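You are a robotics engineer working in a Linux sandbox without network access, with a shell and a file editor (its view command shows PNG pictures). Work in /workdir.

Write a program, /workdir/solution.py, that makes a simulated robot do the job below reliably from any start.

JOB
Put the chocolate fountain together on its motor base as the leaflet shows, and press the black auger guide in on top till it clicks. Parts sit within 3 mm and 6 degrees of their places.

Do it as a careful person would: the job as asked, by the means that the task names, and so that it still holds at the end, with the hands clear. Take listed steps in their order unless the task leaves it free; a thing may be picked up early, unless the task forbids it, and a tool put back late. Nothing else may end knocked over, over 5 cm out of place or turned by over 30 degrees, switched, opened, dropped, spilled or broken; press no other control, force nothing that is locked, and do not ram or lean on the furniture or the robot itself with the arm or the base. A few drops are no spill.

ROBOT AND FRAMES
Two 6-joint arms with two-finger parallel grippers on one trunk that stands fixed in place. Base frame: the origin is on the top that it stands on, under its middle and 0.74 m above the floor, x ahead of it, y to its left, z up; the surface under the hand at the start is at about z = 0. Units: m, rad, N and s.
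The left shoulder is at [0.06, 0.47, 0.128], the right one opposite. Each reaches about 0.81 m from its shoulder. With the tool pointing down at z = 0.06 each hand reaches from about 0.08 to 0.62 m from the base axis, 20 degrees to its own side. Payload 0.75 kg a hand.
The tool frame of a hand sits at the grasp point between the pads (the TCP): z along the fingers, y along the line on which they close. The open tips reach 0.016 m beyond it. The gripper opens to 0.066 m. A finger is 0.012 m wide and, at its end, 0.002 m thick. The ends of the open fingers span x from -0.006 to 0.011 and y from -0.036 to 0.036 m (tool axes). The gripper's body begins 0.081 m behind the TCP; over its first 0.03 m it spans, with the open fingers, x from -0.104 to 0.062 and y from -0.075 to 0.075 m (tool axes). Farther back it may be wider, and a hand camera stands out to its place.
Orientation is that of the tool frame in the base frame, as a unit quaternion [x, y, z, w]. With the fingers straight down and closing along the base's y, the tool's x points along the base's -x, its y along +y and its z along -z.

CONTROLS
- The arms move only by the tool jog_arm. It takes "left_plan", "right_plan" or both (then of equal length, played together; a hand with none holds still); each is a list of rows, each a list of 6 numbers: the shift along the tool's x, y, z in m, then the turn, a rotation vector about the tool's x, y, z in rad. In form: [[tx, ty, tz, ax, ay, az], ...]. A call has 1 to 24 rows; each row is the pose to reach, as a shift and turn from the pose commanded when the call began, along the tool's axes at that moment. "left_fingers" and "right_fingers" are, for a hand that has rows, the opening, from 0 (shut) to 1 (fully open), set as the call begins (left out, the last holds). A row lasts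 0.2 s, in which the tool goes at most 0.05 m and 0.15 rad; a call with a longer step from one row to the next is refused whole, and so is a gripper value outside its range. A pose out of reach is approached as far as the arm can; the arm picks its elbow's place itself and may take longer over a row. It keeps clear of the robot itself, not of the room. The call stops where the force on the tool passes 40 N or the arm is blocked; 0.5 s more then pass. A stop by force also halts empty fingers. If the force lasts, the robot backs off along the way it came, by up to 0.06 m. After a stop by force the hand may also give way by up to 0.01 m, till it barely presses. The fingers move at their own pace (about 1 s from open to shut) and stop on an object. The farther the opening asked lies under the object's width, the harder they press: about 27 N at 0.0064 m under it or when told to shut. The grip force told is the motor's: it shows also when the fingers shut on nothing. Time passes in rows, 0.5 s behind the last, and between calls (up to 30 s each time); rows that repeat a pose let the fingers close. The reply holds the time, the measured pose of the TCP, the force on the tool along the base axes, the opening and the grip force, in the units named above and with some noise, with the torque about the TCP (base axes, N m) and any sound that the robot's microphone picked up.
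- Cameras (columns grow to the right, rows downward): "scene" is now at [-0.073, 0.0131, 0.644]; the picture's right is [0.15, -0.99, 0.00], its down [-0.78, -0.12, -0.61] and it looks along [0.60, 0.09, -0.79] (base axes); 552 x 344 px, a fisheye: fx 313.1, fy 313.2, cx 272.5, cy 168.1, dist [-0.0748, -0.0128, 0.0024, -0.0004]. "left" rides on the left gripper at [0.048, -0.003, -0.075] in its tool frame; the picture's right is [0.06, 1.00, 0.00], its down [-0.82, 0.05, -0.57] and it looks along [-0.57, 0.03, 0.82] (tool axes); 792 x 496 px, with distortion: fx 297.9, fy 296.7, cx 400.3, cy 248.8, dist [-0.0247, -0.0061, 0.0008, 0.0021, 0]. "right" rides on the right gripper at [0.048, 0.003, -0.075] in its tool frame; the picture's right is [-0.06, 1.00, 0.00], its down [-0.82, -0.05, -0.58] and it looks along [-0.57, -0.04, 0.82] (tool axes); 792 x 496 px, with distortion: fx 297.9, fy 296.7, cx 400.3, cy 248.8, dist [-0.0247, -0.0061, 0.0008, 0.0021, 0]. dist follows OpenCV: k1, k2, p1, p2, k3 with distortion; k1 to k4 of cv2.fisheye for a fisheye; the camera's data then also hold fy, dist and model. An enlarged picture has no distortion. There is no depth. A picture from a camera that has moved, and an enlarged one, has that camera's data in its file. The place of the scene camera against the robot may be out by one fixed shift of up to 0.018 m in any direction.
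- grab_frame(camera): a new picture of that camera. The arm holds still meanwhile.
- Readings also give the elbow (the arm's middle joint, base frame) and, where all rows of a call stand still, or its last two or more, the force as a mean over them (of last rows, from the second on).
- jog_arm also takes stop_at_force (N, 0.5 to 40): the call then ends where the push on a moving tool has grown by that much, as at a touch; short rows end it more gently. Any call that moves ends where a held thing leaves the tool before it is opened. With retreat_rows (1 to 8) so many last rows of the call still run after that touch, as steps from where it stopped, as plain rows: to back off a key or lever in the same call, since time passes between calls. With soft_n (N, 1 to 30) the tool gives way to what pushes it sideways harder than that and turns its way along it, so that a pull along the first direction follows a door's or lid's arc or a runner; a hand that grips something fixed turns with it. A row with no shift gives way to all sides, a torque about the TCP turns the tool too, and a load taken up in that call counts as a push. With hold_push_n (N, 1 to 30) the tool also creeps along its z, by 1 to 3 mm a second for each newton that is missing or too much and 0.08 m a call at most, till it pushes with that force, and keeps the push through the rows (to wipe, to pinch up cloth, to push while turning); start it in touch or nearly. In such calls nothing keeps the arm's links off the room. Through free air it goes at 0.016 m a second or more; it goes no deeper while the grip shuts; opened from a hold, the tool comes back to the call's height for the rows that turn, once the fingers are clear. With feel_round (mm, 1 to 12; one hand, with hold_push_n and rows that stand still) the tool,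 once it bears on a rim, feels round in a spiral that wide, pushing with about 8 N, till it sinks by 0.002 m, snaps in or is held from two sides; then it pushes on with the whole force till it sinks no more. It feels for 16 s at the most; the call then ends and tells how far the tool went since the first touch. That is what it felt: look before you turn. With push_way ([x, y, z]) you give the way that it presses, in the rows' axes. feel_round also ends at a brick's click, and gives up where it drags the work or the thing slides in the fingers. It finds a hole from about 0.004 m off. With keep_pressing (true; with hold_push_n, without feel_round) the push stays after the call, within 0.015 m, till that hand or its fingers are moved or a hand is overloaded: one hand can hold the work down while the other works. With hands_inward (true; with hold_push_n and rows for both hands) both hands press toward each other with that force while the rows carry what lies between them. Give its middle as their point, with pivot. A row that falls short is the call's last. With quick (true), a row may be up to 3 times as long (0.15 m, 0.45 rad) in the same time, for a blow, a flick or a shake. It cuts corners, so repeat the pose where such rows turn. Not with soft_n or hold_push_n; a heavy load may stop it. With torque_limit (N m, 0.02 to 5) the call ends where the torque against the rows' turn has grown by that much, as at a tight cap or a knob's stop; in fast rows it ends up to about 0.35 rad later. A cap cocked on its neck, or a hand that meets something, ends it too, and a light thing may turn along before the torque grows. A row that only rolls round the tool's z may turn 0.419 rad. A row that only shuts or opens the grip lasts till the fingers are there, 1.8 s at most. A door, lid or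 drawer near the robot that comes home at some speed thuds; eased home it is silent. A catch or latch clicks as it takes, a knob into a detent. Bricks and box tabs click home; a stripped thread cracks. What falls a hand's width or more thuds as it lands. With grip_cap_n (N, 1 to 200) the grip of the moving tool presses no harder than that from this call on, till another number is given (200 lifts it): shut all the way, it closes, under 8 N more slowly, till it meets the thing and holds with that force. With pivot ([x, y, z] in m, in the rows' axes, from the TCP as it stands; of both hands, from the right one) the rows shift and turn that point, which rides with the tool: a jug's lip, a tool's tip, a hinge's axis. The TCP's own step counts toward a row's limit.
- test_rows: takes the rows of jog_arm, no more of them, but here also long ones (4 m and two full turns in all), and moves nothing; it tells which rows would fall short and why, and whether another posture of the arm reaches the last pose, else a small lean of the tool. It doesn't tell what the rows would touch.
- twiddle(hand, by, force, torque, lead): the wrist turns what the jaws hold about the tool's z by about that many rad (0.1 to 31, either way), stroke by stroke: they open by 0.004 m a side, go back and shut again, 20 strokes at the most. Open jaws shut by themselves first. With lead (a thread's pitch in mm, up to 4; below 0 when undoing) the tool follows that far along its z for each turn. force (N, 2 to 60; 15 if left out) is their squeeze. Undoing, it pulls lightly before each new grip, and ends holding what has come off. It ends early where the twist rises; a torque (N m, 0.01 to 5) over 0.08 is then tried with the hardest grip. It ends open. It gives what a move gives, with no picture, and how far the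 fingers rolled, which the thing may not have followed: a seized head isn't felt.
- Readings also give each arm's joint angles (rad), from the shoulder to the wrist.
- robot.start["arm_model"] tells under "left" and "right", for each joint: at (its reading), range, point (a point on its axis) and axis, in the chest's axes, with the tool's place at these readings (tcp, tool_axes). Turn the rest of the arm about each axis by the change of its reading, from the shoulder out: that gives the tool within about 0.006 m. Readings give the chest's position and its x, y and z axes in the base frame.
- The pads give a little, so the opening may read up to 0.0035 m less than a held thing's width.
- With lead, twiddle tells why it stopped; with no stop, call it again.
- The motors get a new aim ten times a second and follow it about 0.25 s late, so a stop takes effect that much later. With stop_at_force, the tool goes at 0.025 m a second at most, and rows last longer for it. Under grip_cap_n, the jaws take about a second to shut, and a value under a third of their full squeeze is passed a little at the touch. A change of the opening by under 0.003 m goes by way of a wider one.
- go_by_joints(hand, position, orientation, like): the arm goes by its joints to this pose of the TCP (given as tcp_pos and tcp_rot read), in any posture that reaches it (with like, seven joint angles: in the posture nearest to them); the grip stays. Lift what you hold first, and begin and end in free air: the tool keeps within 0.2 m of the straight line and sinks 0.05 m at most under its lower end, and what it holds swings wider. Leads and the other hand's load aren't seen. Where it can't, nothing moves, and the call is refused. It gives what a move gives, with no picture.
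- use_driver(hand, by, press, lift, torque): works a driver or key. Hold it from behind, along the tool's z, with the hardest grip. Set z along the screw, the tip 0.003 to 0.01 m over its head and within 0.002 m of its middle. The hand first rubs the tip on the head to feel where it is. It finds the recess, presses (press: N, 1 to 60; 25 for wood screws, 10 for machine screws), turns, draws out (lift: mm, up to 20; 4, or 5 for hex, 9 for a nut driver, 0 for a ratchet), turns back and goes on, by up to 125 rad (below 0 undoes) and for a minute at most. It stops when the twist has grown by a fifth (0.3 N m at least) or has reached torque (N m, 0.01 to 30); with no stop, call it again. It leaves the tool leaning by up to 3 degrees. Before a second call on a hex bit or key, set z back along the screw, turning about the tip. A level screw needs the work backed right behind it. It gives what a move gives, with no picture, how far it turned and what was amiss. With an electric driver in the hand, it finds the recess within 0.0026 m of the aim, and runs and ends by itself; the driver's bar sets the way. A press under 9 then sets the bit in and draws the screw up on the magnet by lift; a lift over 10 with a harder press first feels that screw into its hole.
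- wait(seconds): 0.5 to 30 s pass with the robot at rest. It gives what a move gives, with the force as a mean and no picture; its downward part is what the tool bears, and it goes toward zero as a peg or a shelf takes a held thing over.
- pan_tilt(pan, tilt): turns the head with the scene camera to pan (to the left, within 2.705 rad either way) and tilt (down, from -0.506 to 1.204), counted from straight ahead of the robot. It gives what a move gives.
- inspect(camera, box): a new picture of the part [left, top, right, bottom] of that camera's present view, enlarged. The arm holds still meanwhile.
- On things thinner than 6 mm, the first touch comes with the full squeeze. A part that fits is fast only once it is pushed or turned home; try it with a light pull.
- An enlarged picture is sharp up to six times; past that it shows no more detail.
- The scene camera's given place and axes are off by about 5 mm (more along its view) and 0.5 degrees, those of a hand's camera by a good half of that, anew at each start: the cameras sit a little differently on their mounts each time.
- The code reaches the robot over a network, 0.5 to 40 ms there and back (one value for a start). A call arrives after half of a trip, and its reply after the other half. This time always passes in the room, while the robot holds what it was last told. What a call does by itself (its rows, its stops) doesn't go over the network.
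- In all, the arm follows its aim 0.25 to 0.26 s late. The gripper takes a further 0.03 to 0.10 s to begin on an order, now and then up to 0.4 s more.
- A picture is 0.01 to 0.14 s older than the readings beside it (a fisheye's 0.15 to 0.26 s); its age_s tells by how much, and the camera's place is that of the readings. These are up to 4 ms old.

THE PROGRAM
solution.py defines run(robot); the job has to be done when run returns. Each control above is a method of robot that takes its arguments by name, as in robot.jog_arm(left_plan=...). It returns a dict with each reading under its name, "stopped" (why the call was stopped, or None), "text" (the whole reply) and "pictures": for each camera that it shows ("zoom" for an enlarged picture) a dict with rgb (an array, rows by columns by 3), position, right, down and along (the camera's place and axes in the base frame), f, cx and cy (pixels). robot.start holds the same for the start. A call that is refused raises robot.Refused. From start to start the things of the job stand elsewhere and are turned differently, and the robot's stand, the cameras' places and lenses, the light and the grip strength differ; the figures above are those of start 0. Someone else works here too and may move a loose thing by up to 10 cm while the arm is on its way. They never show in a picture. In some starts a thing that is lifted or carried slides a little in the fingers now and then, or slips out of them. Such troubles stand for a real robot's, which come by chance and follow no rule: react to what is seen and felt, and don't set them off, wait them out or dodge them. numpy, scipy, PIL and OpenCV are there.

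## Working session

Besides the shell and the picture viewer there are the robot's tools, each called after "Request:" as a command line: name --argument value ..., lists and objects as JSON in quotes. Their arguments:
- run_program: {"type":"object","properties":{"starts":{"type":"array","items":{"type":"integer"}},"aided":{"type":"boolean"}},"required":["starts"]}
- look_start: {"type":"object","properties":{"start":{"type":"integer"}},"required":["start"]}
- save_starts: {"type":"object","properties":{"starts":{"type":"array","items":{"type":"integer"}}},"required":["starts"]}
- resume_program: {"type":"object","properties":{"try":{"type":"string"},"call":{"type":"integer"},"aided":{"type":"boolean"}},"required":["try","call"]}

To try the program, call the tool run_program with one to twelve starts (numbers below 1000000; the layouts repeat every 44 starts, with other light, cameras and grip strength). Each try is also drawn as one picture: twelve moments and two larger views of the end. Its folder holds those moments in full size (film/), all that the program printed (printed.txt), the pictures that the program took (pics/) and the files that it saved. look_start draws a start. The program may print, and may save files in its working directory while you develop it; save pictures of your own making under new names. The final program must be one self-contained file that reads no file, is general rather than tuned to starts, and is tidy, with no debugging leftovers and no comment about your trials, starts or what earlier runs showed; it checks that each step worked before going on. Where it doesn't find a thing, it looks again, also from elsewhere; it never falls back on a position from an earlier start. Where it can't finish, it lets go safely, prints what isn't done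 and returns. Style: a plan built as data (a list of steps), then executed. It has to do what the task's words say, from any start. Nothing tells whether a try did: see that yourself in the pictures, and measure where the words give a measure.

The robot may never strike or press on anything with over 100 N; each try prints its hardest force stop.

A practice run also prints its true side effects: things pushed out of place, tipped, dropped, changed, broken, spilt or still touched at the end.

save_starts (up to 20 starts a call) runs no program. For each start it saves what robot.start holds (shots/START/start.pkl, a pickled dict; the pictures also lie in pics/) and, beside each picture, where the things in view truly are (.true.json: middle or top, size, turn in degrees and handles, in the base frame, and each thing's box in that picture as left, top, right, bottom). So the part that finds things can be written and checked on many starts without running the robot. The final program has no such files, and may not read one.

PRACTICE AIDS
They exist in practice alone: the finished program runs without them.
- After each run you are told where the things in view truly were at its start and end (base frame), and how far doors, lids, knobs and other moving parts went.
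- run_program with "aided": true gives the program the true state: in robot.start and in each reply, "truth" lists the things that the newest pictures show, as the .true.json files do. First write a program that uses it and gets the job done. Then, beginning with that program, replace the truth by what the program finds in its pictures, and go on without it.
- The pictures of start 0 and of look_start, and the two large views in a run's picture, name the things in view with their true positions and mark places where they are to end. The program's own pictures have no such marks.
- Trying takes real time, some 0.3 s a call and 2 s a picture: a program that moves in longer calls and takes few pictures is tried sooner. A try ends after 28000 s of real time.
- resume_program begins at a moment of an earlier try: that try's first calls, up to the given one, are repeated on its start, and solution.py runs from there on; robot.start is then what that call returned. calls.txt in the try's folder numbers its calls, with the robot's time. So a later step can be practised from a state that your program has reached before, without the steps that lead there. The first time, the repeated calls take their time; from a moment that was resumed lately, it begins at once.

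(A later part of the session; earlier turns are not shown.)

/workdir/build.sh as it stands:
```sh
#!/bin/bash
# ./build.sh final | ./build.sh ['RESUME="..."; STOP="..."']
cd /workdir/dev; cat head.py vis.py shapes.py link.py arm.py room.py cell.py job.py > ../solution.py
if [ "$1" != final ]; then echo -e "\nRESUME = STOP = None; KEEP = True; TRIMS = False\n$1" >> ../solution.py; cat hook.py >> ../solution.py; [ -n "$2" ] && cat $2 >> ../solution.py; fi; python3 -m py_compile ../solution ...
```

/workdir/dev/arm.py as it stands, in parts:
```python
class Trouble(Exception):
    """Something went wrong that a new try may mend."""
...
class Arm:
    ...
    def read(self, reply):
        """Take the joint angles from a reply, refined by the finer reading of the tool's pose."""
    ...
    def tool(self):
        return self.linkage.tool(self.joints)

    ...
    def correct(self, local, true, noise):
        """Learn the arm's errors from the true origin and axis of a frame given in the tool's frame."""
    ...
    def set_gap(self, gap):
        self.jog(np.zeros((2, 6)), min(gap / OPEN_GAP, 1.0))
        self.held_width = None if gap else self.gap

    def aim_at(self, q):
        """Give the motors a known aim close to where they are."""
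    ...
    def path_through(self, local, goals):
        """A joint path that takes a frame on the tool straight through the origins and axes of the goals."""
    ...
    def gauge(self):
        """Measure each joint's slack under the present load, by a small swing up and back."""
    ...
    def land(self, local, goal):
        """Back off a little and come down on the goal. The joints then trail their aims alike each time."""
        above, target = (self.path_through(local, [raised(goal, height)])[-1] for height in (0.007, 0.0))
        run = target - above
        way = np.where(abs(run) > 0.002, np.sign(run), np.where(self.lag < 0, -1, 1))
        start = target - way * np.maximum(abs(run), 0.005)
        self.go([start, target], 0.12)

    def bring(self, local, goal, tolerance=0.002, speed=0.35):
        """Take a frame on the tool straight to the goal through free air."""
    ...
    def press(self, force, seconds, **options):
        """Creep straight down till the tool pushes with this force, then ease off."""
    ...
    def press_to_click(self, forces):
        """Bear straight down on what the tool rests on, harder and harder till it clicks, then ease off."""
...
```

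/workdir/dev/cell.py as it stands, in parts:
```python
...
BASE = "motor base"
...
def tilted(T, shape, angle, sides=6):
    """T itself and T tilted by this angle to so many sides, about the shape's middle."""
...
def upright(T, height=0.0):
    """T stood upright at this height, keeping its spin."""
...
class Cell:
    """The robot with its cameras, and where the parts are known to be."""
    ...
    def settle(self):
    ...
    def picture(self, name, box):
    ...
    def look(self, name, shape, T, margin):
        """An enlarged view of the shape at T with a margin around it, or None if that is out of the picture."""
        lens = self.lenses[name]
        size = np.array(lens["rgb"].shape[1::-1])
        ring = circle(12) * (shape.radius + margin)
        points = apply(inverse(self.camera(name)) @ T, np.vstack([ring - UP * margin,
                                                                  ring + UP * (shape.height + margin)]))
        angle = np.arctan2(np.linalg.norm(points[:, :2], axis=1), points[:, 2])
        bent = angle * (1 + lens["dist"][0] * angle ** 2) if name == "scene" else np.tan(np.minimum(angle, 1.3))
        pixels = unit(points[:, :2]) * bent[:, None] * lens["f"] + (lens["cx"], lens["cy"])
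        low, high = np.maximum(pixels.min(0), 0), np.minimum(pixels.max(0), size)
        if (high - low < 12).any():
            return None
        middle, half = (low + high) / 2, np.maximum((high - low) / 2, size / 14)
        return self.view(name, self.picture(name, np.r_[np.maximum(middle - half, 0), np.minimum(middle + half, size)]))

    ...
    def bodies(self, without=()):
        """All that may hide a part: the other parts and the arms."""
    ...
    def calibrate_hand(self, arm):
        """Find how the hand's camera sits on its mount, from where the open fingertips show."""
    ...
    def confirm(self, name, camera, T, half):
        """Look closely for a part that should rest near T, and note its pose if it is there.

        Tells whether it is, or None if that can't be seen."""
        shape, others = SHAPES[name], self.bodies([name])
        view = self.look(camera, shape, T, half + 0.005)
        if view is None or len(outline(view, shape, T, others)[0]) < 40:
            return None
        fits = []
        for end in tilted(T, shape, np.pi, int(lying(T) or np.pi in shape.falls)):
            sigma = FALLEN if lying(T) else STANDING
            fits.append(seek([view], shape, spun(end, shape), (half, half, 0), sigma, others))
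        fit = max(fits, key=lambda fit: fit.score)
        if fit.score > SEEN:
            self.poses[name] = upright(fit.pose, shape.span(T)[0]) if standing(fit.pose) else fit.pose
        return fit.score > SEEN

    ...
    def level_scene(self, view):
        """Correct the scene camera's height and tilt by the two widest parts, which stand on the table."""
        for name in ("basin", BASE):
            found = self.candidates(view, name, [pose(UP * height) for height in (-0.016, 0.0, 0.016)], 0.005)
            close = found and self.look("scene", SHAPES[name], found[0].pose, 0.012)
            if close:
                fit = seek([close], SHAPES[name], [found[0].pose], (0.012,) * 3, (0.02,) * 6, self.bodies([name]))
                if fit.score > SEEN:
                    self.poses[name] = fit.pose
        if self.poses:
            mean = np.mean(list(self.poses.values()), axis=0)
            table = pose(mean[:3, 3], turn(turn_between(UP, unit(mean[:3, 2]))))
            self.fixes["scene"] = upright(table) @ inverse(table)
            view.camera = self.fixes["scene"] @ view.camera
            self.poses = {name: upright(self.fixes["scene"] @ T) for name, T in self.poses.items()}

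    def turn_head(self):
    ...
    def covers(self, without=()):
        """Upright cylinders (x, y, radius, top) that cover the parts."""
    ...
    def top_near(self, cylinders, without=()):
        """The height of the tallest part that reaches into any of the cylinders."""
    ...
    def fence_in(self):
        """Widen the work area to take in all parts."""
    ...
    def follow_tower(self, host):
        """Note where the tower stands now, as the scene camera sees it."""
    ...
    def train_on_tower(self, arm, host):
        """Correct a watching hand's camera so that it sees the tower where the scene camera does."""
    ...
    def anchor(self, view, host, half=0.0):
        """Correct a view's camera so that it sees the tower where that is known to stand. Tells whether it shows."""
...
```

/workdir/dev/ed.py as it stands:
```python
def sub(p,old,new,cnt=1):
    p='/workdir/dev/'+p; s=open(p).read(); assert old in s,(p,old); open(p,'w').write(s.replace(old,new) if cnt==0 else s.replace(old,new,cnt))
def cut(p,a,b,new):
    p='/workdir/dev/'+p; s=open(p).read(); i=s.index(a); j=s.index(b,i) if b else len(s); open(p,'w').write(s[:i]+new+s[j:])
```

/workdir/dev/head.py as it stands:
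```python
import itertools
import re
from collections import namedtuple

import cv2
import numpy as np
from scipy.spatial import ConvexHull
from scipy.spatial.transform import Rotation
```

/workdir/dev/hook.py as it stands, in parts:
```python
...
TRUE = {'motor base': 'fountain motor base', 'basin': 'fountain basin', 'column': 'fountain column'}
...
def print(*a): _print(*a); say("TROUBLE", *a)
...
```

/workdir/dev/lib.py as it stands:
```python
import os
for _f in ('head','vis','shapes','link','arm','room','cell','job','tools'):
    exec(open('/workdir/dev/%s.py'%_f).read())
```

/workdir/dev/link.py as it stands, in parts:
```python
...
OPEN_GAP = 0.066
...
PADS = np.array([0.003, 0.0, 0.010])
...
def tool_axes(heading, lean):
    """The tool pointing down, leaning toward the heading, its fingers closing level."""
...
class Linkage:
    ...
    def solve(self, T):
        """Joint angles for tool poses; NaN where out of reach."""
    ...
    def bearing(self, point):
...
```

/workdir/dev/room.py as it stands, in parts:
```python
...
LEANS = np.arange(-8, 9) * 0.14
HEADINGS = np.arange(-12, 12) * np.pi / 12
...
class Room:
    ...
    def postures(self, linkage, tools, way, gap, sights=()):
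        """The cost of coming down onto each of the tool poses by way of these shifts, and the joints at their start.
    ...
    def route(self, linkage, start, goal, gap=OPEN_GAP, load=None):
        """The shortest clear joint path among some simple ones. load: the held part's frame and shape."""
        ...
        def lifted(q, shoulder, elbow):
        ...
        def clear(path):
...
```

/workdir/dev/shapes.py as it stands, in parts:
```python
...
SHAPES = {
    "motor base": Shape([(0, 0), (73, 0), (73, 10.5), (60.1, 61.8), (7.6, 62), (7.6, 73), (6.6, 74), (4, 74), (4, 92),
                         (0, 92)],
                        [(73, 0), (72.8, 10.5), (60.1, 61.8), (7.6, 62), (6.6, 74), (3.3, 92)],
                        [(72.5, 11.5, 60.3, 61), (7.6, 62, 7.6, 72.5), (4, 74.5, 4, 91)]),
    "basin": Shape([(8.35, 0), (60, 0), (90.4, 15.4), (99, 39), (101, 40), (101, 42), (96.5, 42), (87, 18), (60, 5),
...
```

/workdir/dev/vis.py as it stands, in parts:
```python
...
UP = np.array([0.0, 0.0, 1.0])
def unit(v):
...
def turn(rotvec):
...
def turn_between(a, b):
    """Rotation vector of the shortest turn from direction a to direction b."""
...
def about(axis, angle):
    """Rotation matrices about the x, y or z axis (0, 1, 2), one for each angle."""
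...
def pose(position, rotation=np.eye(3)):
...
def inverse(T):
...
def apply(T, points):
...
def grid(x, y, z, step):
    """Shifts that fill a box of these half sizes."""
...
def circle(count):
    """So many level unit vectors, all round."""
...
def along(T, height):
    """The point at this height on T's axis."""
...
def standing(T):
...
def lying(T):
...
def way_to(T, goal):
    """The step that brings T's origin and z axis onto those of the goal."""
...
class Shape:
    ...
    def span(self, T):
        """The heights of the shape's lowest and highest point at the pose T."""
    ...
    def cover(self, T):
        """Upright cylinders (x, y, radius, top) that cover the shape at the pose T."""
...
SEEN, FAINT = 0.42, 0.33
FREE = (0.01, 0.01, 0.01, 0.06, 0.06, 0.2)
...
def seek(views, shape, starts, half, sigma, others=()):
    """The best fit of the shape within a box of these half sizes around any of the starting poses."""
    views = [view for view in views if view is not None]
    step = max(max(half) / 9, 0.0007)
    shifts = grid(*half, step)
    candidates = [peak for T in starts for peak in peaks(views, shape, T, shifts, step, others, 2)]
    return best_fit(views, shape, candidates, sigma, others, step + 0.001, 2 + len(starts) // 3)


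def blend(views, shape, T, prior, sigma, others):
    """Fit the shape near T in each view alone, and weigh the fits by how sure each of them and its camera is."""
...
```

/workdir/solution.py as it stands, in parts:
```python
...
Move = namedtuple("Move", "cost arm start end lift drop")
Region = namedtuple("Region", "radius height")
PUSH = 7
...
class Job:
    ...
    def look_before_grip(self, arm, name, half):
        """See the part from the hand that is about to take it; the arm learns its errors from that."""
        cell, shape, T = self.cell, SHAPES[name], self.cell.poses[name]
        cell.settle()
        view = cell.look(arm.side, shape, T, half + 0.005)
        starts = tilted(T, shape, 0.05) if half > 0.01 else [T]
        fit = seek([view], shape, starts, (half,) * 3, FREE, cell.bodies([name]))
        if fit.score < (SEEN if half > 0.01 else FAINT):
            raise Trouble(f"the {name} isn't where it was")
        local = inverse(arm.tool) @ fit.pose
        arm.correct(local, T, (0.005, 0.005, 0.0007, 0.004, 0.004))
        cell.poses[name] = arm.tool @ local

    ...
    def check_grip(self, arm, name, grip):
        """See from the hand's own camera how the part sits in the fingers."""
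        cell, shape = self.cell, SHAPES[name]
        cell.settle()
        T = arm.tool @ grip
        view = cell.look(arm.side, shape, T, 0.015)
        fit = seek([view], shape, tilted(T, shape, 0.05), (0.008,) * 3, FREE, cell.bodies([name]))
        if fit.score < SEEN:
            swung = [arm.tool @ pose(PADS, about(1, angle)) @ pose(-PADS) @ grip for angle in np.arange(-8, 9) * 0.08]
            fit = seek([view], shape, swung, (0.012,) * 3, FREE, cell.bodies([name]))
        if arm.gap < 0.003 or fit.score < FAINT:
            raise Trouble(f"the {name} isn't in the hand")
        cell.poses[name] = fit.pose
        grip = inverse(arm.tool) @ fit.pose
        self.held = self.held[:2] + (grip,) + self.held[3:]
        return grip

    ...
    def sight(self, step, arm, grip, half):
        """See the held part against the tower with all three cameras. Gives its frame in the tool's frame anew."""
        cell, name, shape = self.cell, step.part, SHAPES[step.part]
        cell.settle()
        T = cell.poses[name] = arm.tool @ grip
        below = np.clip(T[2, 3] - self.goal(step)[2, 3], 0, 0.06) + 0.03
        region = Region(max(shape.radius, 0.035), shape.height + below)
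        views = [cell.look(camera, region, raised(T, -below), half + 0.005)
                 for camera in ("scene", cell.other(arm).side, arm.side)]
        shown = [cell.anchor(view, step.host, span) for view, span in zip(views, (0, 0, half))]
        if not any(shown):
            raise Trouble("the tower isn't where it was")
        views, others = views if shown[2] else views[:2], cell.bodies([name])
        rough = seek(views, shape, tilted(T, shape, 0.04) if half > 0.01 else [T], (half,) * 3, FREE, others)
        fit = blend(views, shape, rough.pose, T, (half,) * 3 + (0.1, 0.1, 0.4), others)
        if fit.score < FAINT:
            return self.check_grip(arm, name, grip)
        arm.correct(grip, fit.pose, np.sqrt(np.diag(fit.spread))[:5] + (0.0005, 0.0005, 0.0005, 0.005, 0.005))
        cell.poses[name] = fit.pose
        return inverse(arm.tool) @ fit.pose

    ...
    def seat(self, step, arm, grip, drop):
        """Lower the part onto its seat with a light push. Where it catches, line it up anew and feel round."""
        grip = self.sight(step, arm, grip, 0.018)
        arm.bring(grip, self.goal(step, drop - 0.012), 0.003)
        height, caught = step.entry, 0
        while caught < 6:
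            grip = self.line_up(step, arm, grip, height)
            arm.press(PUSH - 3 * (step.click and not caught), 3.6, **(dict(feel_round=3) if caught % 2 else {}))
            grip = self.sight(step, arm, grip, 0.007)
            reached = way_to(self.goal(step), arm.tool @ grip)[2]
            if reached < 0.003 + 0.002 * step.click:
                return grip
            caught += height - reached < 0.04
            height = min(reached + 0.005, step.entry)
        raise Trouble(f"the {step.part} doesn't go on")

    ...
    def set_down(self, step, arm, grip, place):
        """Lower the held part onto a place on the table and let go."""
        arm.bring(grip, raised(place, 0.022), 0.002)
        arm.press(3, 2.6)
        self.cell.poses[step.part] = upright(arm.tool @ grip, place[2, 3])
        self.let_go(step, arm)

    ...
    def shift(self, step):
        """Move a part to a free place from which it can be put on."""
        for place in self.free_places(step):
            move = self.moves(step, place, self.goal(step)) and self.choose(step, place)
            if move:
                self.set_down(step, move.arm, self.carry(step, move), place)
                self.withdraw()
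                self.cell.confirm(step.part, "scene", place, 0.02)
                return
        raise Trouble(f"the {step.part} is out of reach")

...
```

```bash
cd /workdir/dev; python3 - <<'E'
exec(open('ed.py').read())
sub('vis.py','''    views = [view for view in views if view is not None]
''','')
sub('cell.py','''"""An enlarged view of the shape at T with a margin around it, or None if that is out of the picture."""''','''"""An enlarged view of the shape at T with a margin around it."""''')
sub('cell.py','''        low, high = np.maximum(pixels.min(0), 0), np.minimum(pixels.max(0), size)
        if (high - low < 12).any():
            return None
''','''        low, high = np.clip([pixels.min(0), pixels.max(0)], 0, size)
''')
sub('cell.py','if view is None or len(outline','if len(outline')
sub('cell.py','''            close = found and self.look("scene", SHAPES[name], found[0].pose, 0.012)
            if close:
''','''            if found:
                close = self.look("scene", SHAPES[name], found[0].pose, 0.012)
''')
E
cat > plan.py <<'E'


# ---------------------------------------------------------------- the plan and its moves

# seat: the part's height on its host. entry: how far above the seat it is lined up before it goes on.
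# grip, top: the height at which it is held, and that at which this hold ends.
# lean, most_lean: how far the hand should and may lean with it.
# foot: the height at which the other hand holds it to pass it over after a fall. click: whether it is pressed in.
Step = namedtuple("Step", "part host seat entry grip top lean most_lean foot click", defaults=[None, False])
PLAN = [
    Step("basin", BASE, 0.0620, 0.034, 0.0120, 0.0176, 0.2, 0.45),
    Step("auger", BASE, 0.0740, 0.022, 0.1345, 0.1440, 0.7, 1.15),
    Step("column", "basin", 0.0042, 0.134, 0.1220, 0.1335, 0.3, 1.15),
    Step("large tier", "column", 0.0409, 0.056, 0.0275, 0.0330, 0.2, 0.85),
    Step("medium tier", "column", 0.0669, 0.053, 0.0275, 0.0330, 0.2, 0.85),
    Step("small tier", "column", 0.0929, 0.042, 0.0275, 0.0330, 0.2, 0.85),
    Step("crown", "column", 0.1340, 0.018, 0.0155, 0.0210, 0.2, 0.85, foot=0.010),
    Step("auger guide", "column", 0.1404, 0.014, 0.0220, 0.0320, 0.1, 0.60, foot=0.006, click=True),
]

# grip: the part's frame in the tool's frame. way: the shifts above the part by way of which it is reached and lifted.
# start, end: the joint angles above the part and above the place where it goes.
Move = namedtuple("Move", "cost step arm grip way start end place")


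def opening(step):
    """How far the fingers open to pass the part down to where they hold it."""
    return min(2 * max(r for r, z in SHAPES[step.part].hull if z > step.grip - 0.006) + 0.026, OPEN_GAP)


def cheapest(moves):
    return sorted(moves, key=lambda move: move.cost)


class Planner:
    """Chooses the arm, the grip and the postures for moving a part."""

    def __init__(self, cell):
        self.cell = cell

    def goal(self, step, height=0.0):
        """The part's pose so far above its seat."""
        return raised(self.cell.poses[step.host], step.seat + height)

    def clear_height(self, name, T):
        """How far above T a part has to be to clear all that stands near."""
        top = self.cell.top_near(np.array(SHAPES[name].cover(T)) + (0, 0, 0.035, 0), [name])
        return max(top - SHAPES[name].span(T)[0] + 0.03, 0.06)

    def way_down(self, point, radius, low, lift):
        """The shifts, from the highest on, that lead down to a thing, round the basin's rim if it lies below that."""
        away = (point - self.cell.poses[BASE][:3, 3]) * (1, 1, 0)
        overlap = SHAPES["basin"].radius + radius + 0.018 - np.linalg.norm(away)
        if "basin" not in self.cell.tower or overlap < 0 or point[2] > 0.05:
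            return [UP * lift]
        return [unit(away) * overlap + UP * lift, unit(away) * overlap + UP * (low + 0.015), UP * low]

    def hover(self, step, T):
        """How far above their hold the fingers clear the part at T."""
        return SHAPES[step.part].span(T)[1] - along(T, step.grip)[2] + 0.014

    def takes(self, step, arm, T, other=None):
        """The ways in which an arm can grip the part at T, as moves without an end."""
        shape, pads, hover = SHAPES[step.part], along(T, step.grip), self.hover(step, T)
        lift = max(self.clear_height(step.part, T), hover + 0.036) + step.grip * lying(T)
        way = self.way_down(np.r_[pads[:2], shape.span(T)[0]], shape.radius, max(hover, 0.035), lift)
        if lying(T):
            headings = np.arctan2(T[1, 2], T[0, 2]) + np.array([0, np.pi])
            R = tool_axes(headings, LEANS[:, None]).reshape(-1, 1, 3, 3)
        else:
            tilt = turn(turn_between(UP, T[:3, 2] * np.sign(T[2, 2])))
            R = tilt @ tool_axes(arm.linkage.bearing(pads) + HEADINGS, LEANS[:, None])
        tools, found = pose(pads - R @ PADS, R), []
        costs, joints = self.cell.room(arm, [step.part], other=other).postures(arm.linkage, tools, way, opening(step))
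        for row, best in enumerate(costs.argmin(1)):
            grip = inverse(tools[row, best]) @ T
            lean = np.arctan2(-grip[0, 2], -grip[2, 2])
            cost = costs[row, best] + ((lean - step.lean) ** 2 + 2 * min(lean, 0) ** 2 if standing(T) else lean ** 2 / 3)
            if np.isfinite(cost) and abs(lean) < step.most_lean + 0.3 * lying(T):
                found.append(Move(cost, step, arm, grip, way, joints[row, best], None, None))
        return found

    def endings(self, takes, places):
        """The moves that begin in one of these ways and end with the part upright above one of the places."""
        cell, found = self.cell, []
        for take, place in itertools.product(takes, places):
            step, arm = take.step, take.arm
            joint = apply(place, np.vstack([circle(8) * SHAPES[step.part].radius + UP * z for z in (0, step.grip / 2)]))
            sights = [(joint, cell.camera(name)[:3, 3]) for name in ("scene", cell.other(arm).side)]
            tools = place @ pose(np.zeros((len(HEADINGS), 3)), about(2, HEADINGS)) @ inverse(take.grip)
            costs, joints = cell.room(arm, [step.part]).postures(
                arm.linkage, tools, [UP * self.clear_height(step.part, place)], opening(step), sights)
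            if np.isfinite(costs.min()):
                found.append(take._replace(cost=take.cost + costs.min(), end=joints[costs.argmin()], place=place))
        return cheapest(found)

    def moves(self, step, start, places):
        """The ways in which either arm can take the part from a pose to one of the places, best first."""
        return self.endings([take for arm in self.cell.arms.values() for take in self.takes(step, arm, start)], places)

    def is_clear(self, move):
        """Whether there are clear routes to the move's start and on to its end."""
        arm, name = move.arm, move.step.part
        room, load = self.cell.room(arm, [name]), (move.grip, SHAPES[name])
        return bool(self.cell.room(arm).route(arm.linkage, arm.joints, move.start)
                    and room.route(arm.linkage, move.start, move.end, opening(move.step), load))

    def first_clear(self, moves):
        return next(filter(self.is_clear, moves[:6]), None)

    def direct(self, step):
        """The best move that takes the part to its seat, or None."""
        return self.first_clear(self.moves(step, self.cell.poses[step.part], [self.goal(step)]))

    def free_places(self, step):
        """Places on the table with room for the part, the roomiest first."""
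        cell = self.cell
        spots = grid(0.16, 0.3, 0, 0.04) + (0.25, 0, 0)
        taken = np.vstack([cell.covers([step.part]), (*cell.poses[BASE][:2, 3], SHAPES["basin"].radius + 0.03, 0)])
        room = np.c_[0.02 - spots[:, :2] @ cell.fence[:, :2].T - cell.fence[:, 2],
                     np.linalg.norm(spots[:, None, :2] - taken[:, :2], axis=2) - taken[:, 2]].min(1)
        return [pose(spots[k]) for k in np.argsort(-room)[:12] if room[k] > SHAPES[step.part].radius + 0.012]

    def detour(self, step):
        """A move to a free place on the table from which the part can be put on, or None."""
        places = [place for place in self.free_places(step) if self.moves(step, place, [self.goal(step)])]
        return self.first_clear(self.moves(step, self.cell.poses[step.part], places[:4]))

    def relay(self, step):
        """Two moves, or None: one hand turns a fallen part upright in the air, the other takes it to its seat."""
        cell, pairs = self.cell, []
        spots = [pose(spot) for spot in grid(0.08, 0.24, 0.08, 0.08) + (0.22, 0, 0.16)
                 if np.linalg.norm(spot[:2] - cell.poses[BASE][:2, 3]) > 0.17]
        for give in self.moves(step._replace(grip=step.foot, most_lean=np.pi), cell.poses[step.part], spots)[:80]:
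            shown = give.arm.linkage.tool(give.end) @ give.grip
            takes = self.takes(step, cell.other(give.arm), shown, give.end)
            pairs += [(give, take) for take in self.endings(cheapest(takes)[:2], [self.goal(step)])]
        pairs.sort(key=lambda pair: pair[0].cost + pair[1].cost)
        return next((pair for pair in pairs[:8] if all(map(self.is_clear, pair))), None)
E
cat > job.py <<'E'


# ---------------------------------------------------------------- the job

Region = namedtuple("Region", "radius height")
TABLE_MIDDLE = (0.27, 0.0, 0.05)
POSTS = [(0.25, 0.0), (0.33, 0.18), (0.1, 0.24)]
PUSH = 7
TRIES = 7


class Job:
    """Carries out the steps. While a part is in a hand, move is the move under way, with the grip as last seen."""

    def __init__(self, robot):
        self.robot = robot
        self.cell = Cell(robot)
        self.planner = Planner(self.cell)
        self.move = self.origin = None

    @property
    def clicked(self):
        return any(arm.clicked for arm in self.cell.arms.values())

    # -- moving about

    def travel(self, arm, goal):
        cell, move = self.cell, self.move
        unknown = [] if "column" in cell.poses and "auger" in cell.poses else [(0.25, 0.0, 0.45, 0.16)]
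        room = cell.room(arm, [move.step.part] if move else [], unknown)
        load = (move.grip, SHAPES[move.step.part]) if move and move.arm is arm else None
        path = room.route(arm.linkage, arm.joints, goal, arm.gap, load)
        if path is None:
            raise Trouble(f"there is no clear way for the {arm.side} arm")
        cell.fixes[arm.side] = np.eye(4)
        arm.go(path)

    def stand_by(self, arm, point=None, post=POSTS[0]):
        """Raise the hand to a post, so far ahead of its shoulder and inward, to look at a point or else the tower."""
        if point is None:
            point = along(self.cell.poses[BASE], 0.16) if BASE in self.cell.poses else TABLE_MIDDLE
        wrist = arm.linkage.shoulder + (post[0], -np.sign(arm.linkage.shoulder[1]) * post[1], 0.32)
        way = point - wrist
        lean = np.clip(np.arctan2(np.hypot(*way[:2]) - 0.03, -way[2] - 0.135) - 0.55, 0.2, 0.85)
        R = tool_axes(np.arctan2(way[1], way[0]), lean)
        goal = arm.linkage.solve(pose(wrist + R[:, 2] * arm.linkage.hand, R))
        if abs(goal - arm.joints).max() > 0.12:
            self.travel(arm, np.clip(goal, *arm.linkage.limits))
        if arm.gap < OPEN_GAP - 0.003:
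            arm.set_gap(OPEN_GAP)

    def withdraw(self):
        for arm in sorted(self.cell.arms.values(), key=lambda arm: arm.tool[2, 3]):
            self.stand_by(arm)

    def rise(self, arm):
        """Lift the empty hand clear of what stands around it."""
        tips = arm.tool @ pose(PADS)
        lift = max(self.cell.top_near([(*tips[:2, 3], 0.05)]), 0.02) + 0.045 - tips[2, 3]
        if lift > 0:
            way = self.planner.way_down(tips[:3, 3], 0.02, 0.03, lift)
            arm.go(arm.path_through(pose(PADS), [pose(shift) @ tips for shift in way[::-1]]), 0.35)

    # -- finding parts

    def search(self, names, falls):
        """Search for parts with the scene camera, then with each hand's camera from one post after another."""
        cell = self.cell
        for post, side in [(None, "scene"), *itertools.product(POSTS, cell.arms)]:
            if all(name in cell.poses for name in names):
                return
            if post is None:
                cell.search(names, side, falls)
                continue
            with contextlib.suppress(Trouble):
                self.stand_by(cell.arms[side], TABLE_MIDDLE, post)
                if BASE in cell.poses:
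                    cell.train_on_tower(cell.arms[side], BASE)
                cell.search(names, side, falls)
            self.stand_by(cell.arms[side])

    def see_on_tower(self, step, watcher, starts):
        """The best fit of the part near any of these poses on the tower, with the hands clear."""
        cell, shape, goal = self.cell, SHAPES[step.part], self.planner.goal(step)
        cell.settle()
        rise = max(T[2, 3] for T in starts) - goal[2, 3]
        region = Region(max(shape.radius, 0.035), shape.height + rise + 0.04)
        views = [cell.look(camera, region, raised(goal, -0.03), 0.01) for camera in ("scene", watcher.side)]
        for view in views:
            cell.anchor(view, step.host)
        return seek(views, shape, starts, (0.007,) * 3, FREE, cell.bodies([step.part]))

    def locate(self, step):
        """Find the step's part anew, and all other loose parts that are no longer where they were."""
        cell, name, shape = self.cell, step.part, SHAPES[step.part]
        last = cell.poses.pop(name, None)
        cell.follow_tower(step.host)
        before, goal = dict(cell.poses), self.planner.goal(step)
        loose = [other for other in SHAPES if other not in cell.tower]
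        for other in set(loose) & set(before):
            if cell.confirm(other, "scene", before[other], 0.008) is False:
                del cell.poses[other]
        if last is not None and shape.span(last)[0] < 0.02:
            cell.confirm(name, "scene", last, 0.012)
        elif last is None or np.linalg.norm(last[:2, 3] - goal[:2, 3]) < 0.06:
            watcher = min(cell.arms.values(), key=lambda arm: np.linalg.norm(arm.tool[:2, 3] - goal[:2, 3]))
            cell.train_on_tower(watcher, step.host)
            starts = [start for height in np.arange(0, step.entry + 0.006, 0.012)
                      for T in spun(raised(goal, height), shape) for start in tilted(T, shape, 0.12)]
            fit = self.see_on_tower(step, watcher, starts)
            if fit.score > SEEN:
                cell.poses[name] = fit.pose
        self.search(loose, falls=True)
        cell.poses = {**before, **cell.poses}

    # -- taking a part

    def look_before_grip(self, arm, step, half):
        """See the part from the hand that is to take it, which learns its errors from that. Gives the hold's frame."""
        cell, name, shape, T = self.cell, step.part, SHAPES[step.part], self.cell.poses[step.part]
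        cell.settle()
        view = cell.look(arm.side, shape, T, half + 0.005)
        starts = tilted(T, shape, 0.05) if half > 0.01 else [T]
        fit = seek([view], shape, starts, (half,) * 3, FREE, cell.bodies([name]))
        if fit.score < (SEEN if half > 0.01 else FAINT):
            raise Trouble(f"the {name} isn't where it was")
        local, on_table = inverse(arm.tool) @ fit.pose, standing(T) and T[2, 3] < 0.02
        arm.correct(local, T, (0.005, 0.005, 0.0007, 0.004, 0.004) if on_table else (0.006, 0.006, 0.005, 0.05, 0.05))
        cell.poses[name] = arm.tool @ local
        return cell.poses[name] @ pose(UP * step.grip)

    def approach(self, move):
        """Bring the open fingers round the part."""
        arm, step, pads = move.arm, move.step, move.grip @ pose(UP * move.step.grip)
        self.travel(arm, move.start)
        arm.gauge()
        hold = self.look_before_grip(arm, step, 0.028)
        if opening(step) < OPEN_GAP:
            arm.set_gap(opening(step))
        if move.way[1:]:
            arm.go(arm.path_through(pads, [pose(shift) @ hold for shift in move.way[1:]]), 0.35)
        aside = pose(unit(arm.tool[:3, 0] * (-1, -1, 0)) * 0.022 * (step.part == "basin"))
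        arm.bring(pads, aside @ raised(hold, self.planner.hover(step, self.cell.poses[step.part])), 0.004)
        hold = self.look_before_grip(arm, step, 0.008)
        arm.go(arm.path_through(pads, [aside @ raised(hold, 0.002), hold]), 0.25)
        for attempt in range(4):
            hold = self.look_before_grip(arm, step, 0.007)
            miss = way_to(arm.tool @ pads, hold)[:3]
            if np.linalg.norm(miss[:2]) < 0.0025 and -0.0015 < miss[2] < 0.0025:
                return
            if attempt < 3:
                arm.land(pads, hold)
        if np.linalg.norm(miss) > 0.004:
            raise Trouble(f"the fingers don't get round the {step.part}")

    def pick(self, move):
        """Take the part, from the other hand if that has it, and lift it clear."""
        arm, step = move.arm, move.step
        self.approach(move)
        origin = self.cell.poses[step.part]
        grip = inverse(arm.tool) @ origin
        arm.set_gap(0.0)
        if not arm.holds:
            raise Trouble(f"the fingers missed the {step.part}")
        if self.move:
            self.move.arm.set_gap(OPEN_GAP)
        self.move, self.origin = move._replace(grip=grip), origin
        arm.go(arm.path_through(grip, [pose(shift) @ origin for shift in move.way[::-1]]), 0.35)
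        self.check_grip()
        if apply(inverse(self.move.grip), PADS)[2] > step.top + 0.001:
            raise Trouble(f"the {step.part} has slid too far in the fingers")

    def note_grip(self, T):
        """The held part has been seen at T."""
        self.cell.poses[self.move.step.part] = T
        self.move = self.move._replace(grip=inverse(self.move.arm.tool) @ T)

    def held_pose(self):
        """Where the held part should be, once the arm is at rest."""
        self.cell.settle()
        self.note_grip(self.move.arm.tool @ self.move.grip)
        if not self.move.arm.holds:
            raise Trouble(f"the {self.move.step.part} has slipped out")
        return self.cell.poses[self.move.step.part]

    def check_grip(self):
        """See from the hand's own camera how the part sits in the fingers."""
        T, cell, arm, step = self.held_pose(), self.cell, self.move.arm, self.move.step
        shape, others = SHAPES[step.part], cell.bodies([step.part])
        fit = seek([cell.look(arm.side, shape, T, 0.015)], shape, tilted(T, shape, 0.05), (0.008,) * 3, FREE, others)
        if fit.score < SEEN + 0.08:
            swings = pose(np.tile(PADS, (41, 1)), about(1, np.linspace(-1.6, 1.6, 41))) @ pose(-PADS)
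            view = cell.look(arm.side, shape, T, 0.02 + step.grip)
            swung = seek([view], shape, list(arm.tool @ swings @ self.move.grip), (0.012,) * 3, FREE, others)
            fit = max(fit, swung, key=lambda fit: fit.score)
        if fit.score < FAINT:
            raise Trouble(f"the {step.part} doesn't show in the hand")
        self.note_grip(fit.pose)

    def redirect(self, places):
        """Plan the rest of the move anew, to one of these places."""
        take = self.move._replace(start=self.move.arm.joints)
        move = self.planner.first_clear(self.planner.endings([take], places))
        if move is None:
            raise Trouble(f"the {take.step.part} can't be brought to its place as it is held")
        self.move = move._replace(start=self.move.start)

    def carry(self):
        """Bring the held part upright above the move's place, also if it swings in the fingers."""
        arm = self.move.arm
        for _ in range(3):
            if (arm.linkage.tool(self.move.end) @ self.move.grip)[2, 2] < 0.97:
                self.redirect([self.move.place])
            self.travel(arm, self.move.end)
            arm.gauge()
            self.check_grip()
            if (arm.tool @ self.move.grip)[2, 2] > 0.96:
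                return
        raise Trouble(f"the {self.move.step.part} keeps swinging in the fingers")

    # -- putting a part on

    def sight(self, half):
        """See the held part against the tower with all three cameras. Gives the step from its seat to it."""
        T, cell, arm, step = self.held_pose(), self.cell, self.move.arm, self.move.step
        shape, goal = SHAPES[step.part], self.planner.goal(step)
        below = np.clip(T[2, 3] - goal[2, 3], 0, 0.06) + 0.03
        region = Region(max(shape.radius, 0.035), shape.height + below)
        views = [cell.look(camera, region, raised(T, -below), half + 0.005)
                 for camera in ("scene", cell.other(arm).side, arm.side)]
        shown = [cell.anchor(view, step.host, span) for view, span in zip(views, (0, 0, half))]
        if not any(shown):
            raise Trouble("the tower isn't where it was")
        views, others = views if shown[2] else views[:2], cell.bodies([step.part])
        rough = seek(views, shape, tilted(T, shape, 0.04) if half > 0.01 else [T], (half,) * 3, FREE, others)
        fit = blend(views, shape, rough.pose, T, (half,) * 3 + (0.1, 0.1, 0.4), others)
        if fit.score < FAINT:
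            self.check_grip()
        else:
            noise = np.sqrt(np.diag(fit.spread))[:5] + (0.0005, 0.0005, 0.0005, 0.005, 0.005)
            arm.correct(self.move.grip, fit.pose, noise)
            self.note_grip(fit.pose)
        return way_to(goal, cell.poses[step.part])

    def line_up(self, height):
        """Bring the held part right above its seat, at this height."""
        for _ in range(3):
            self.move.arm.bring(self.move.grip, self.planner.goal(self.move.step, height), 0.001)
            off = self.sight(0.005)
            if np.linalg.norm(off[:2]) < 0.0012 and abs(off[2] - height) < 0.003 and np.linalg.norm(off[3:]) < 0.02:
                return

    def seat(self):
        """Lower the part onto its seat with a light push. Where it catches, line it up anew and feel round."""
        arm, step, goal = self.move.arm, self.move.step, self.planner.goal(self.move.step)
        self.sight(0.018)
        arm.bring(self.move.grip, raised(goal, self.planner.clear_height(step.part, goal) - 0.012), 0.003)
        height, caught = step.entry, 0
        while caught < 6:
            self.line_up(height)
            arm.press(PUSH - 3 * (step.click and not caught), 3.6, **(dict(feel_round=3) if caught % 2 else {}))
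            reached = self.sight(0.007)[2]
            if reached < 0.003 + 0.002 * step.click:
                return
            caught += height - reached < 0.04
            height = min(reached + 0.005, step.entry)
        raise Trouble(f"the {step.part} doesn't go on")

    def let_go(self):
        arm, step = self.move.arm, self.move.step
        arm.set_gap(min(opening(step), arm.gap + 0.02))
        self.move = None
        self.rise(arm)

    def set_down(self, place):
        """Lower the held part onto a place on the table and let go."""
        arm, name = self.move.arm, self.move.step.part
        way = self.planner.way_down(place[:3, 3], SHAPES[name].radius, 0.035, 0.06)
        for shift in way[1:] + [UP * 0.022]:
            arm.bring(self.move.grip, pose(shift) @ place, 0.002)
        arm.press(3, 2.6)
        T = arm.tool @ self.move.grip
        self.cell.poses[name] = upright(T, place[2, 3]) if standing(T) else T
        self.let_go()

    def seated(self, step):
        """Whether the part was last seen in its place, having clicked if it is to."""
        miss = way_to(self.cell.poses[step.part], self.planner.goal(step))
        return np.linalg.norm(miss[:3]) < 0.0028 and np.linalg.norm(miss[3:]) < 0.08 and (self.clicked or not step.click)

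    # -- the steps

    def prepare(self, _attempt):
        """Draw the arms back and find the parts."""
        cell = self.cell
        for arm in cell.arms.values():
            arm.aim_at(arm.q - (0, 0.015, 0.01, 0, 0, 0))
            self.stand_by(arm, TABLE_MIDDLE)
        cell.turn_head()
        for arm in cell.arms.values():
            cell.calibrate_hand(arm)
        self.search(list(SHAPES), falls=False)
        if BASE not in cell.poses:
            raise Trouble(f"the {BASE} isn't to be seen")

    def fetch(self, step):
        """Get the part into a hand that can put it on, with the other hand's camera trained on the tower."""
        cell, planner = self.cell, self.planner
        move = planner.direct(step)
        if move is None and step.foot and not standing(cell.poses[step.part]) and (relay := planner.relay(step)):
            give, move = relay
            self.pick(give)
            self.carry()
            give.arm.bring(self.move.grip, give.arm.linkage.tool(give.end) @ give.grip, 0.003)
            self.held_pose()
            self.pick(move)
            self.stand_by(give.arm)
            cell.train_on_tower(give.arm, step.host)
            return
        if move is None and (detour := planner.detour(step)):
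            self.pick(detour)
            self.carry()
            self.set_down(detour.place)
            self.withdraw()
            cell.confirm(step.part, "scene", detour.place, 0.02)
            move = planner.direct(step)
        if move is None:
            raise Trouble(f"the {step.part} is out of reach")
        cell.train_on_tower(cell.other(move.arm), step.host)
        self.pick(move)

    def fit_part(self, step):
        """Put the part on, and see that it sits in its place with the hands clear."""
        cell = self.cell
        self.withdraw()
        cell.follow_tower(step.host)
        self.fetch(step)
        arm = self.move.arm
        self.carry()
        self.seat()
        if step.click:
            arm.press_to_click(np.arange(10, 37, 3))
            if not self.clicked:
                raise Trouble(f"the {step.part} doesn't click")
        self.let_go()
        self.withdraw()
        fit = self.see_on_tower(step, cell.other(arm), [cell.poses[step.part]])
        cell.poses[step.part] = fit.pose
        if fit.score < FAINT or not self.seated(step):
            raise Trouble(f"the {step.part} doesn't sit in its place")

    def put_back(self):
        """Take the held part back to where it was, or else to a free place on the table."""
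        T, arm, step = self.held_pose(), self.move.arm, self.move.step
        if not (step.click and self.clicked):
            lift = self.planner.clear_height(step.part, raised(T, -1)) - 1
            if lift > 0.01:
                arm.go(arm.path_through(self.move.grip, [raised(T, lift)]), 0.35)
            back = SHAPES[step.part].span(self.origin)[0] < 0.02
            if not back:
                self.redirect(self.planner.free_places(step))
            self.travel(arm, self.move.start if back else self.move.end)
            self.set_down(self.origin if back else self.move.place)
        else:
            self.let_go()

    def clear_hands(self):
        """Empty both hands and draw them back."""
        self.cell.settle()
        if self.move and not self.move.arm.holds:
            self.move = None
        for arm in self.cell.arms.values():
            if not (self.move and self.move.arm is arm):
                if 0.003 < arm.gap < OPEN_GAP - 0.003:
                    arm.set_gap(arm.gap + 0.02)
                self.rise(arm)
                self.stand_by(arm)
        if self.move:
            self.put_back()
        self.withdraw()

    def put_on(self, step, attempt):
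        """One try at a step. Each further try begins with empty hands and a new look at everything."""
        cell = self.cell
        if attempt:
            self.clear_hands()
            self.locate(step)
        else:
            for arm in cell.arms.values():
                arm.clicked = False
        if step.part not in cell.poses:
            raise Trouble(f"the {step.part} isn't to be seen")
        if not self.seated(step):
            if step.click and self.clicked:
                raise Trouble(f"the {step.part} has clicked, but doesn't show in its place")
            self.fit_part(step)
        cell.poses[step.part] = upright(cell.poses[step.part], self.planner.goal(step)[2, 3])
        cell.tower.append(step.part)

    def give_up(self, attempt):
        """Leave off with empty hands. A part that can't be taken back is lowered onto what is below it."""
        if attempt > 1 and self.move and self.move.arm.holds:
            for _ in range(4):
                self.move.arm.press(3, 4.6)
            self.let_go()
        self.clear_hands()

    def persist(self, action, *arguments):
        """Try an action till it goes through. Tells whether it did."""
        for attempt in range(TRIES):
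            try:
                action(*arguments, attempt)
                return True
            except (Trouble, self.robot.Refused) as trouble:
                print(f"Trouble: {trouble}.")
        return False


def run(robot):
    job, steps = Job(robot), list(PLAN)
    if job.persist(job.prepare):
        while steps and job.persist(job.put_on, steps[0]):
            steps.pop(0)
    if steps:
        job.persist(job.give_up)
        print(f"Not done: {', '.join(step.part for step in steps)}.")
    else:
        print("Done: all parts sit in their places, and the auger guide has clicked.")
E
sed -i 's/^import itertools/import contextlib\nimport itertools/' head.py
sed -i "s/cell.py job.py/cell.py plan.py job.py/" ../build.sh; sed -i "s/'cell','job'/'cell','plan','job'/" lib.py
cat > feas.py <<'E'
exec(open('/workdir/dev/lib.py').read())
import json,time,glob
class R: pass
def layout(n):
    tr={}
    for f in glob.glob('/workdir/shots/%d/pics/*.true.json'%n): tr.update({t['name']:t for t in json.load(open(f))['things']})
    tr.setdefault('auger stand',tr['auger'])
    r=R(); r.start=pickle.load(open('/workdir/shots/%d/start.pkl'%n,'rb')); job=Job(r); c=job.cell
    for a in c.arms.values():
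        def go(path,*x,a=a,**k): a.q=path[-1]
        a.go=go; job.stand_by(a,TABLE_MIDDLE)
    for name in SHAPES: c.poses[name]=pose(np.r_[tr[TRUE.get(name,name)]['centre'][:2],0.012*(name=='auger')])
    c.fence_in()
    return job,c
def desc(m): return '%s%.1f/%+.0f'%(m.arm.side[0].upper(),m.cost,np.degrees(np.arctan2(-m.grip[0,2],-m.grip[2,2])))
def one(n):
    job,c=layout(n); out=[]; t=time.time()
    for step in PLAN:
        try: job.withdraw()
        except Trouble as e: out.append('W!')
        m=job.planner.direct(step)
        if m: out.append(desc(m)+'*'*(len(m.way)>1)); m.arm.q=m.end
        else: m=job.planner.detour(step); out.append('det '+desc(m) if m else '---')
        c.poses[step.part]=job.planner.goal(step,0); c.tower.append(step.part)
    return '%2d '%n+' '.join('%-11s'%o for o in out)+' %.1fs'%(time.time()-t)
if __name__=='__main__':
    from multiprocessing import Pool
    with Pool(4) as p: print('\n'.join(p.map(one,range(30))))
E
nproc; OMP_NUM_THREADS=1 python3 feas.py
```

```text
2
 0 L0.4/+8     R0.8/+64    L0.0/+16    R2.0/+48    L0.5/+16    L0.3/+24    L0.4/+8     L1.5/+24*   5.0s
 1 L0.5/+8     R1.1/+64    L0.0/+16    L1.0/+40    L0.6/+8*    L0.5/+32    L0.4/+16    L1.8/-32    5.1s
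 2 L0.5/+16    R0.3/+56    L0.2/+32    R1.7/+40    R1.3/+40*   R2.1/+40    L0.5/+32    L0.6/+16    3.6s
 3 L0.5/+16    R0.1/+48    L0.1/+32    R0.6/+32    R0.2/+24    R0.6/+16    L0.6/+24    R0.5/+24    4.1s
 4 L0.4/+8     R0.0/+40    R0.3/+40    R0.7/+24    R0.3/+24    R0.3/+24    L0.7/+24    L0.3/+16    4.5s
 5 L0.4/+8     R0.3/+56    L0.3/+24    R0.8/+24    R0.4/+24    R1.5/+24    L0.5/+32    L0.4/+32    4.1s
 6 L0.5/+8     L1.2/+32    R0.4/+48    R0.8/+32    L0.1/+16    L0.1/+16    L0.5/+8     L1.0/+16    9.2s
 7 L0.6/+8     L1.1/+32    R0.1/+32    R0.7/+16    R0.2/+8     R1.1/-24    R1.1/-8     R0.5/+8     8.6s
 8 L0.7/+0     L1.7/+40    L0.8/+0     R2.4/+48    L1.2/+32    L1.0/-8     L1.4/+32    L0.8/-8     5.2s
 9 L0.5/+16    L0.7/+40    R0.5/+48    R0.8/+24    L0.2/+16    L0.5/+16    R0.6/+16    L0.3/+8     5.2s
10 L0.4/+8     L0.9/+32    L2.5/-40    R2.3/+48    L0.1/+8     R2.6/+48    L0.5/-8     L0.9/+16    4.3s
11 L0.5/+16    L1.0/+48    L0.0/+24    R2.0/+48    R1.7/+48*   R2.4/+48    L0.5/+16    L0.2/+0     10.1s
12 L0.5/+8     L1.1/+40    R0.2/+32*   R0.7/+24    R0.2/+16    R0.3/+16    R0.9/+8     L0.5/+24    3.9s
13 L0.5/+16    L0.8/+32    L0.0/+24    R1.6/+40    L0.1/+16    L1.5/+48    L0.9/+32    L0.1/+0     4.0s
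14 L0.4/+16    L0.4/+32    L0.2/+8     det R0.0/+8 L0.5/+8     L1.9/+48    L0.3/+8     L0.1/+0     9.1s
15 L0.5/+16    L0.6/+40    L0.1/+16    L1.6/+48    R0.8/+40    L0.2/+16    L1.9/+40    L1.5/+16*   4.5s
16 L0.5/+8     L0.6/+40    R0.4/+48    R1.0/+32    R0.4/+32*   R1.7/+32    L0.6/+24    R0.7/+32    3.8s
17 L0.5/+16    L0.9/+40    R0.4/+40    R1.1/+16    L0.3/+32    R0.9/+16    L1.3/+16*   L0.2/+16    4.2s
18 L0.4/+8     L0.2/+24    R0.4/+40    R0.6/+32    R0.7/+32*   R0.4/+16    L0.5/+16    L0.3/+16    4.3s
19 L0.5/+16    L1.1/+48    L2.4/+48    R0.9/+32    R0.7/+32    L0.8/+48    L1.3/+32    L0.3/+0     10.7s
20 L0.5/+8     L0.9/+40    R0.2/+32    R0.7/+24    R0.1/+16    L0.5/+32    R0.7/+8     L0.7/+24    9.2s
21 L0.5/+16    R0.4/+56    L0.0/+24    R0.7/+32    R0.4/+32    R1.6/+32    L0.6/+16    R0.8/+32    3.7s
22 L0.5/+16    L0.4/+32    L1.1/+24    L1.4/+48    R2.0/+48*   L0.2/+16    L0.4/+0     L0.8/+16    4.3s
23 L0.5/+8     L1.1/+40    L0.1/+16    R1.2/+32    L0.3/+24    L1.5/+48    L0.6/+0     R1.1/+32    4.9s
24 L0.4/+16    L0.5/+40    L0.7/+16    R1.9/+48    R1.7/+48    L0.9/+48    L0.4/+8     L1.7/+32    4.6s
25 L0.5/+8     L0.5/+16    L1.8/-24    R2.1/+48    L0.2/+16    L0.6/+24    L0.5/+16    L0.8/-16    6.0s
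26 L0.5/+16    L0.4/+40    L0.4/+24    R0.7/+32    R0.2/+24    R1.1/+16    L0.5/+16    L0.5/+16    4.7s
27 L0.4/+8     R0.4/+56    L0.1/+32    R1.1/+24    R0.3/+24    R1.8/+32    R0.8/+24    L0.9/+24*   3.3s
28 L0.4/+8     R0.3/+56    R0.3/+40    R0.8/+24    R0.4/+32    R1.3/+24    L0.6/+24    R1.1/+32    2.7s
29 L0.4/+8     R0.1/+48    L0.1/+32    R0.8/+32    R0.3/+32    R1.7/+32    L0.6/+16    R0.8/+32    2.7s
```

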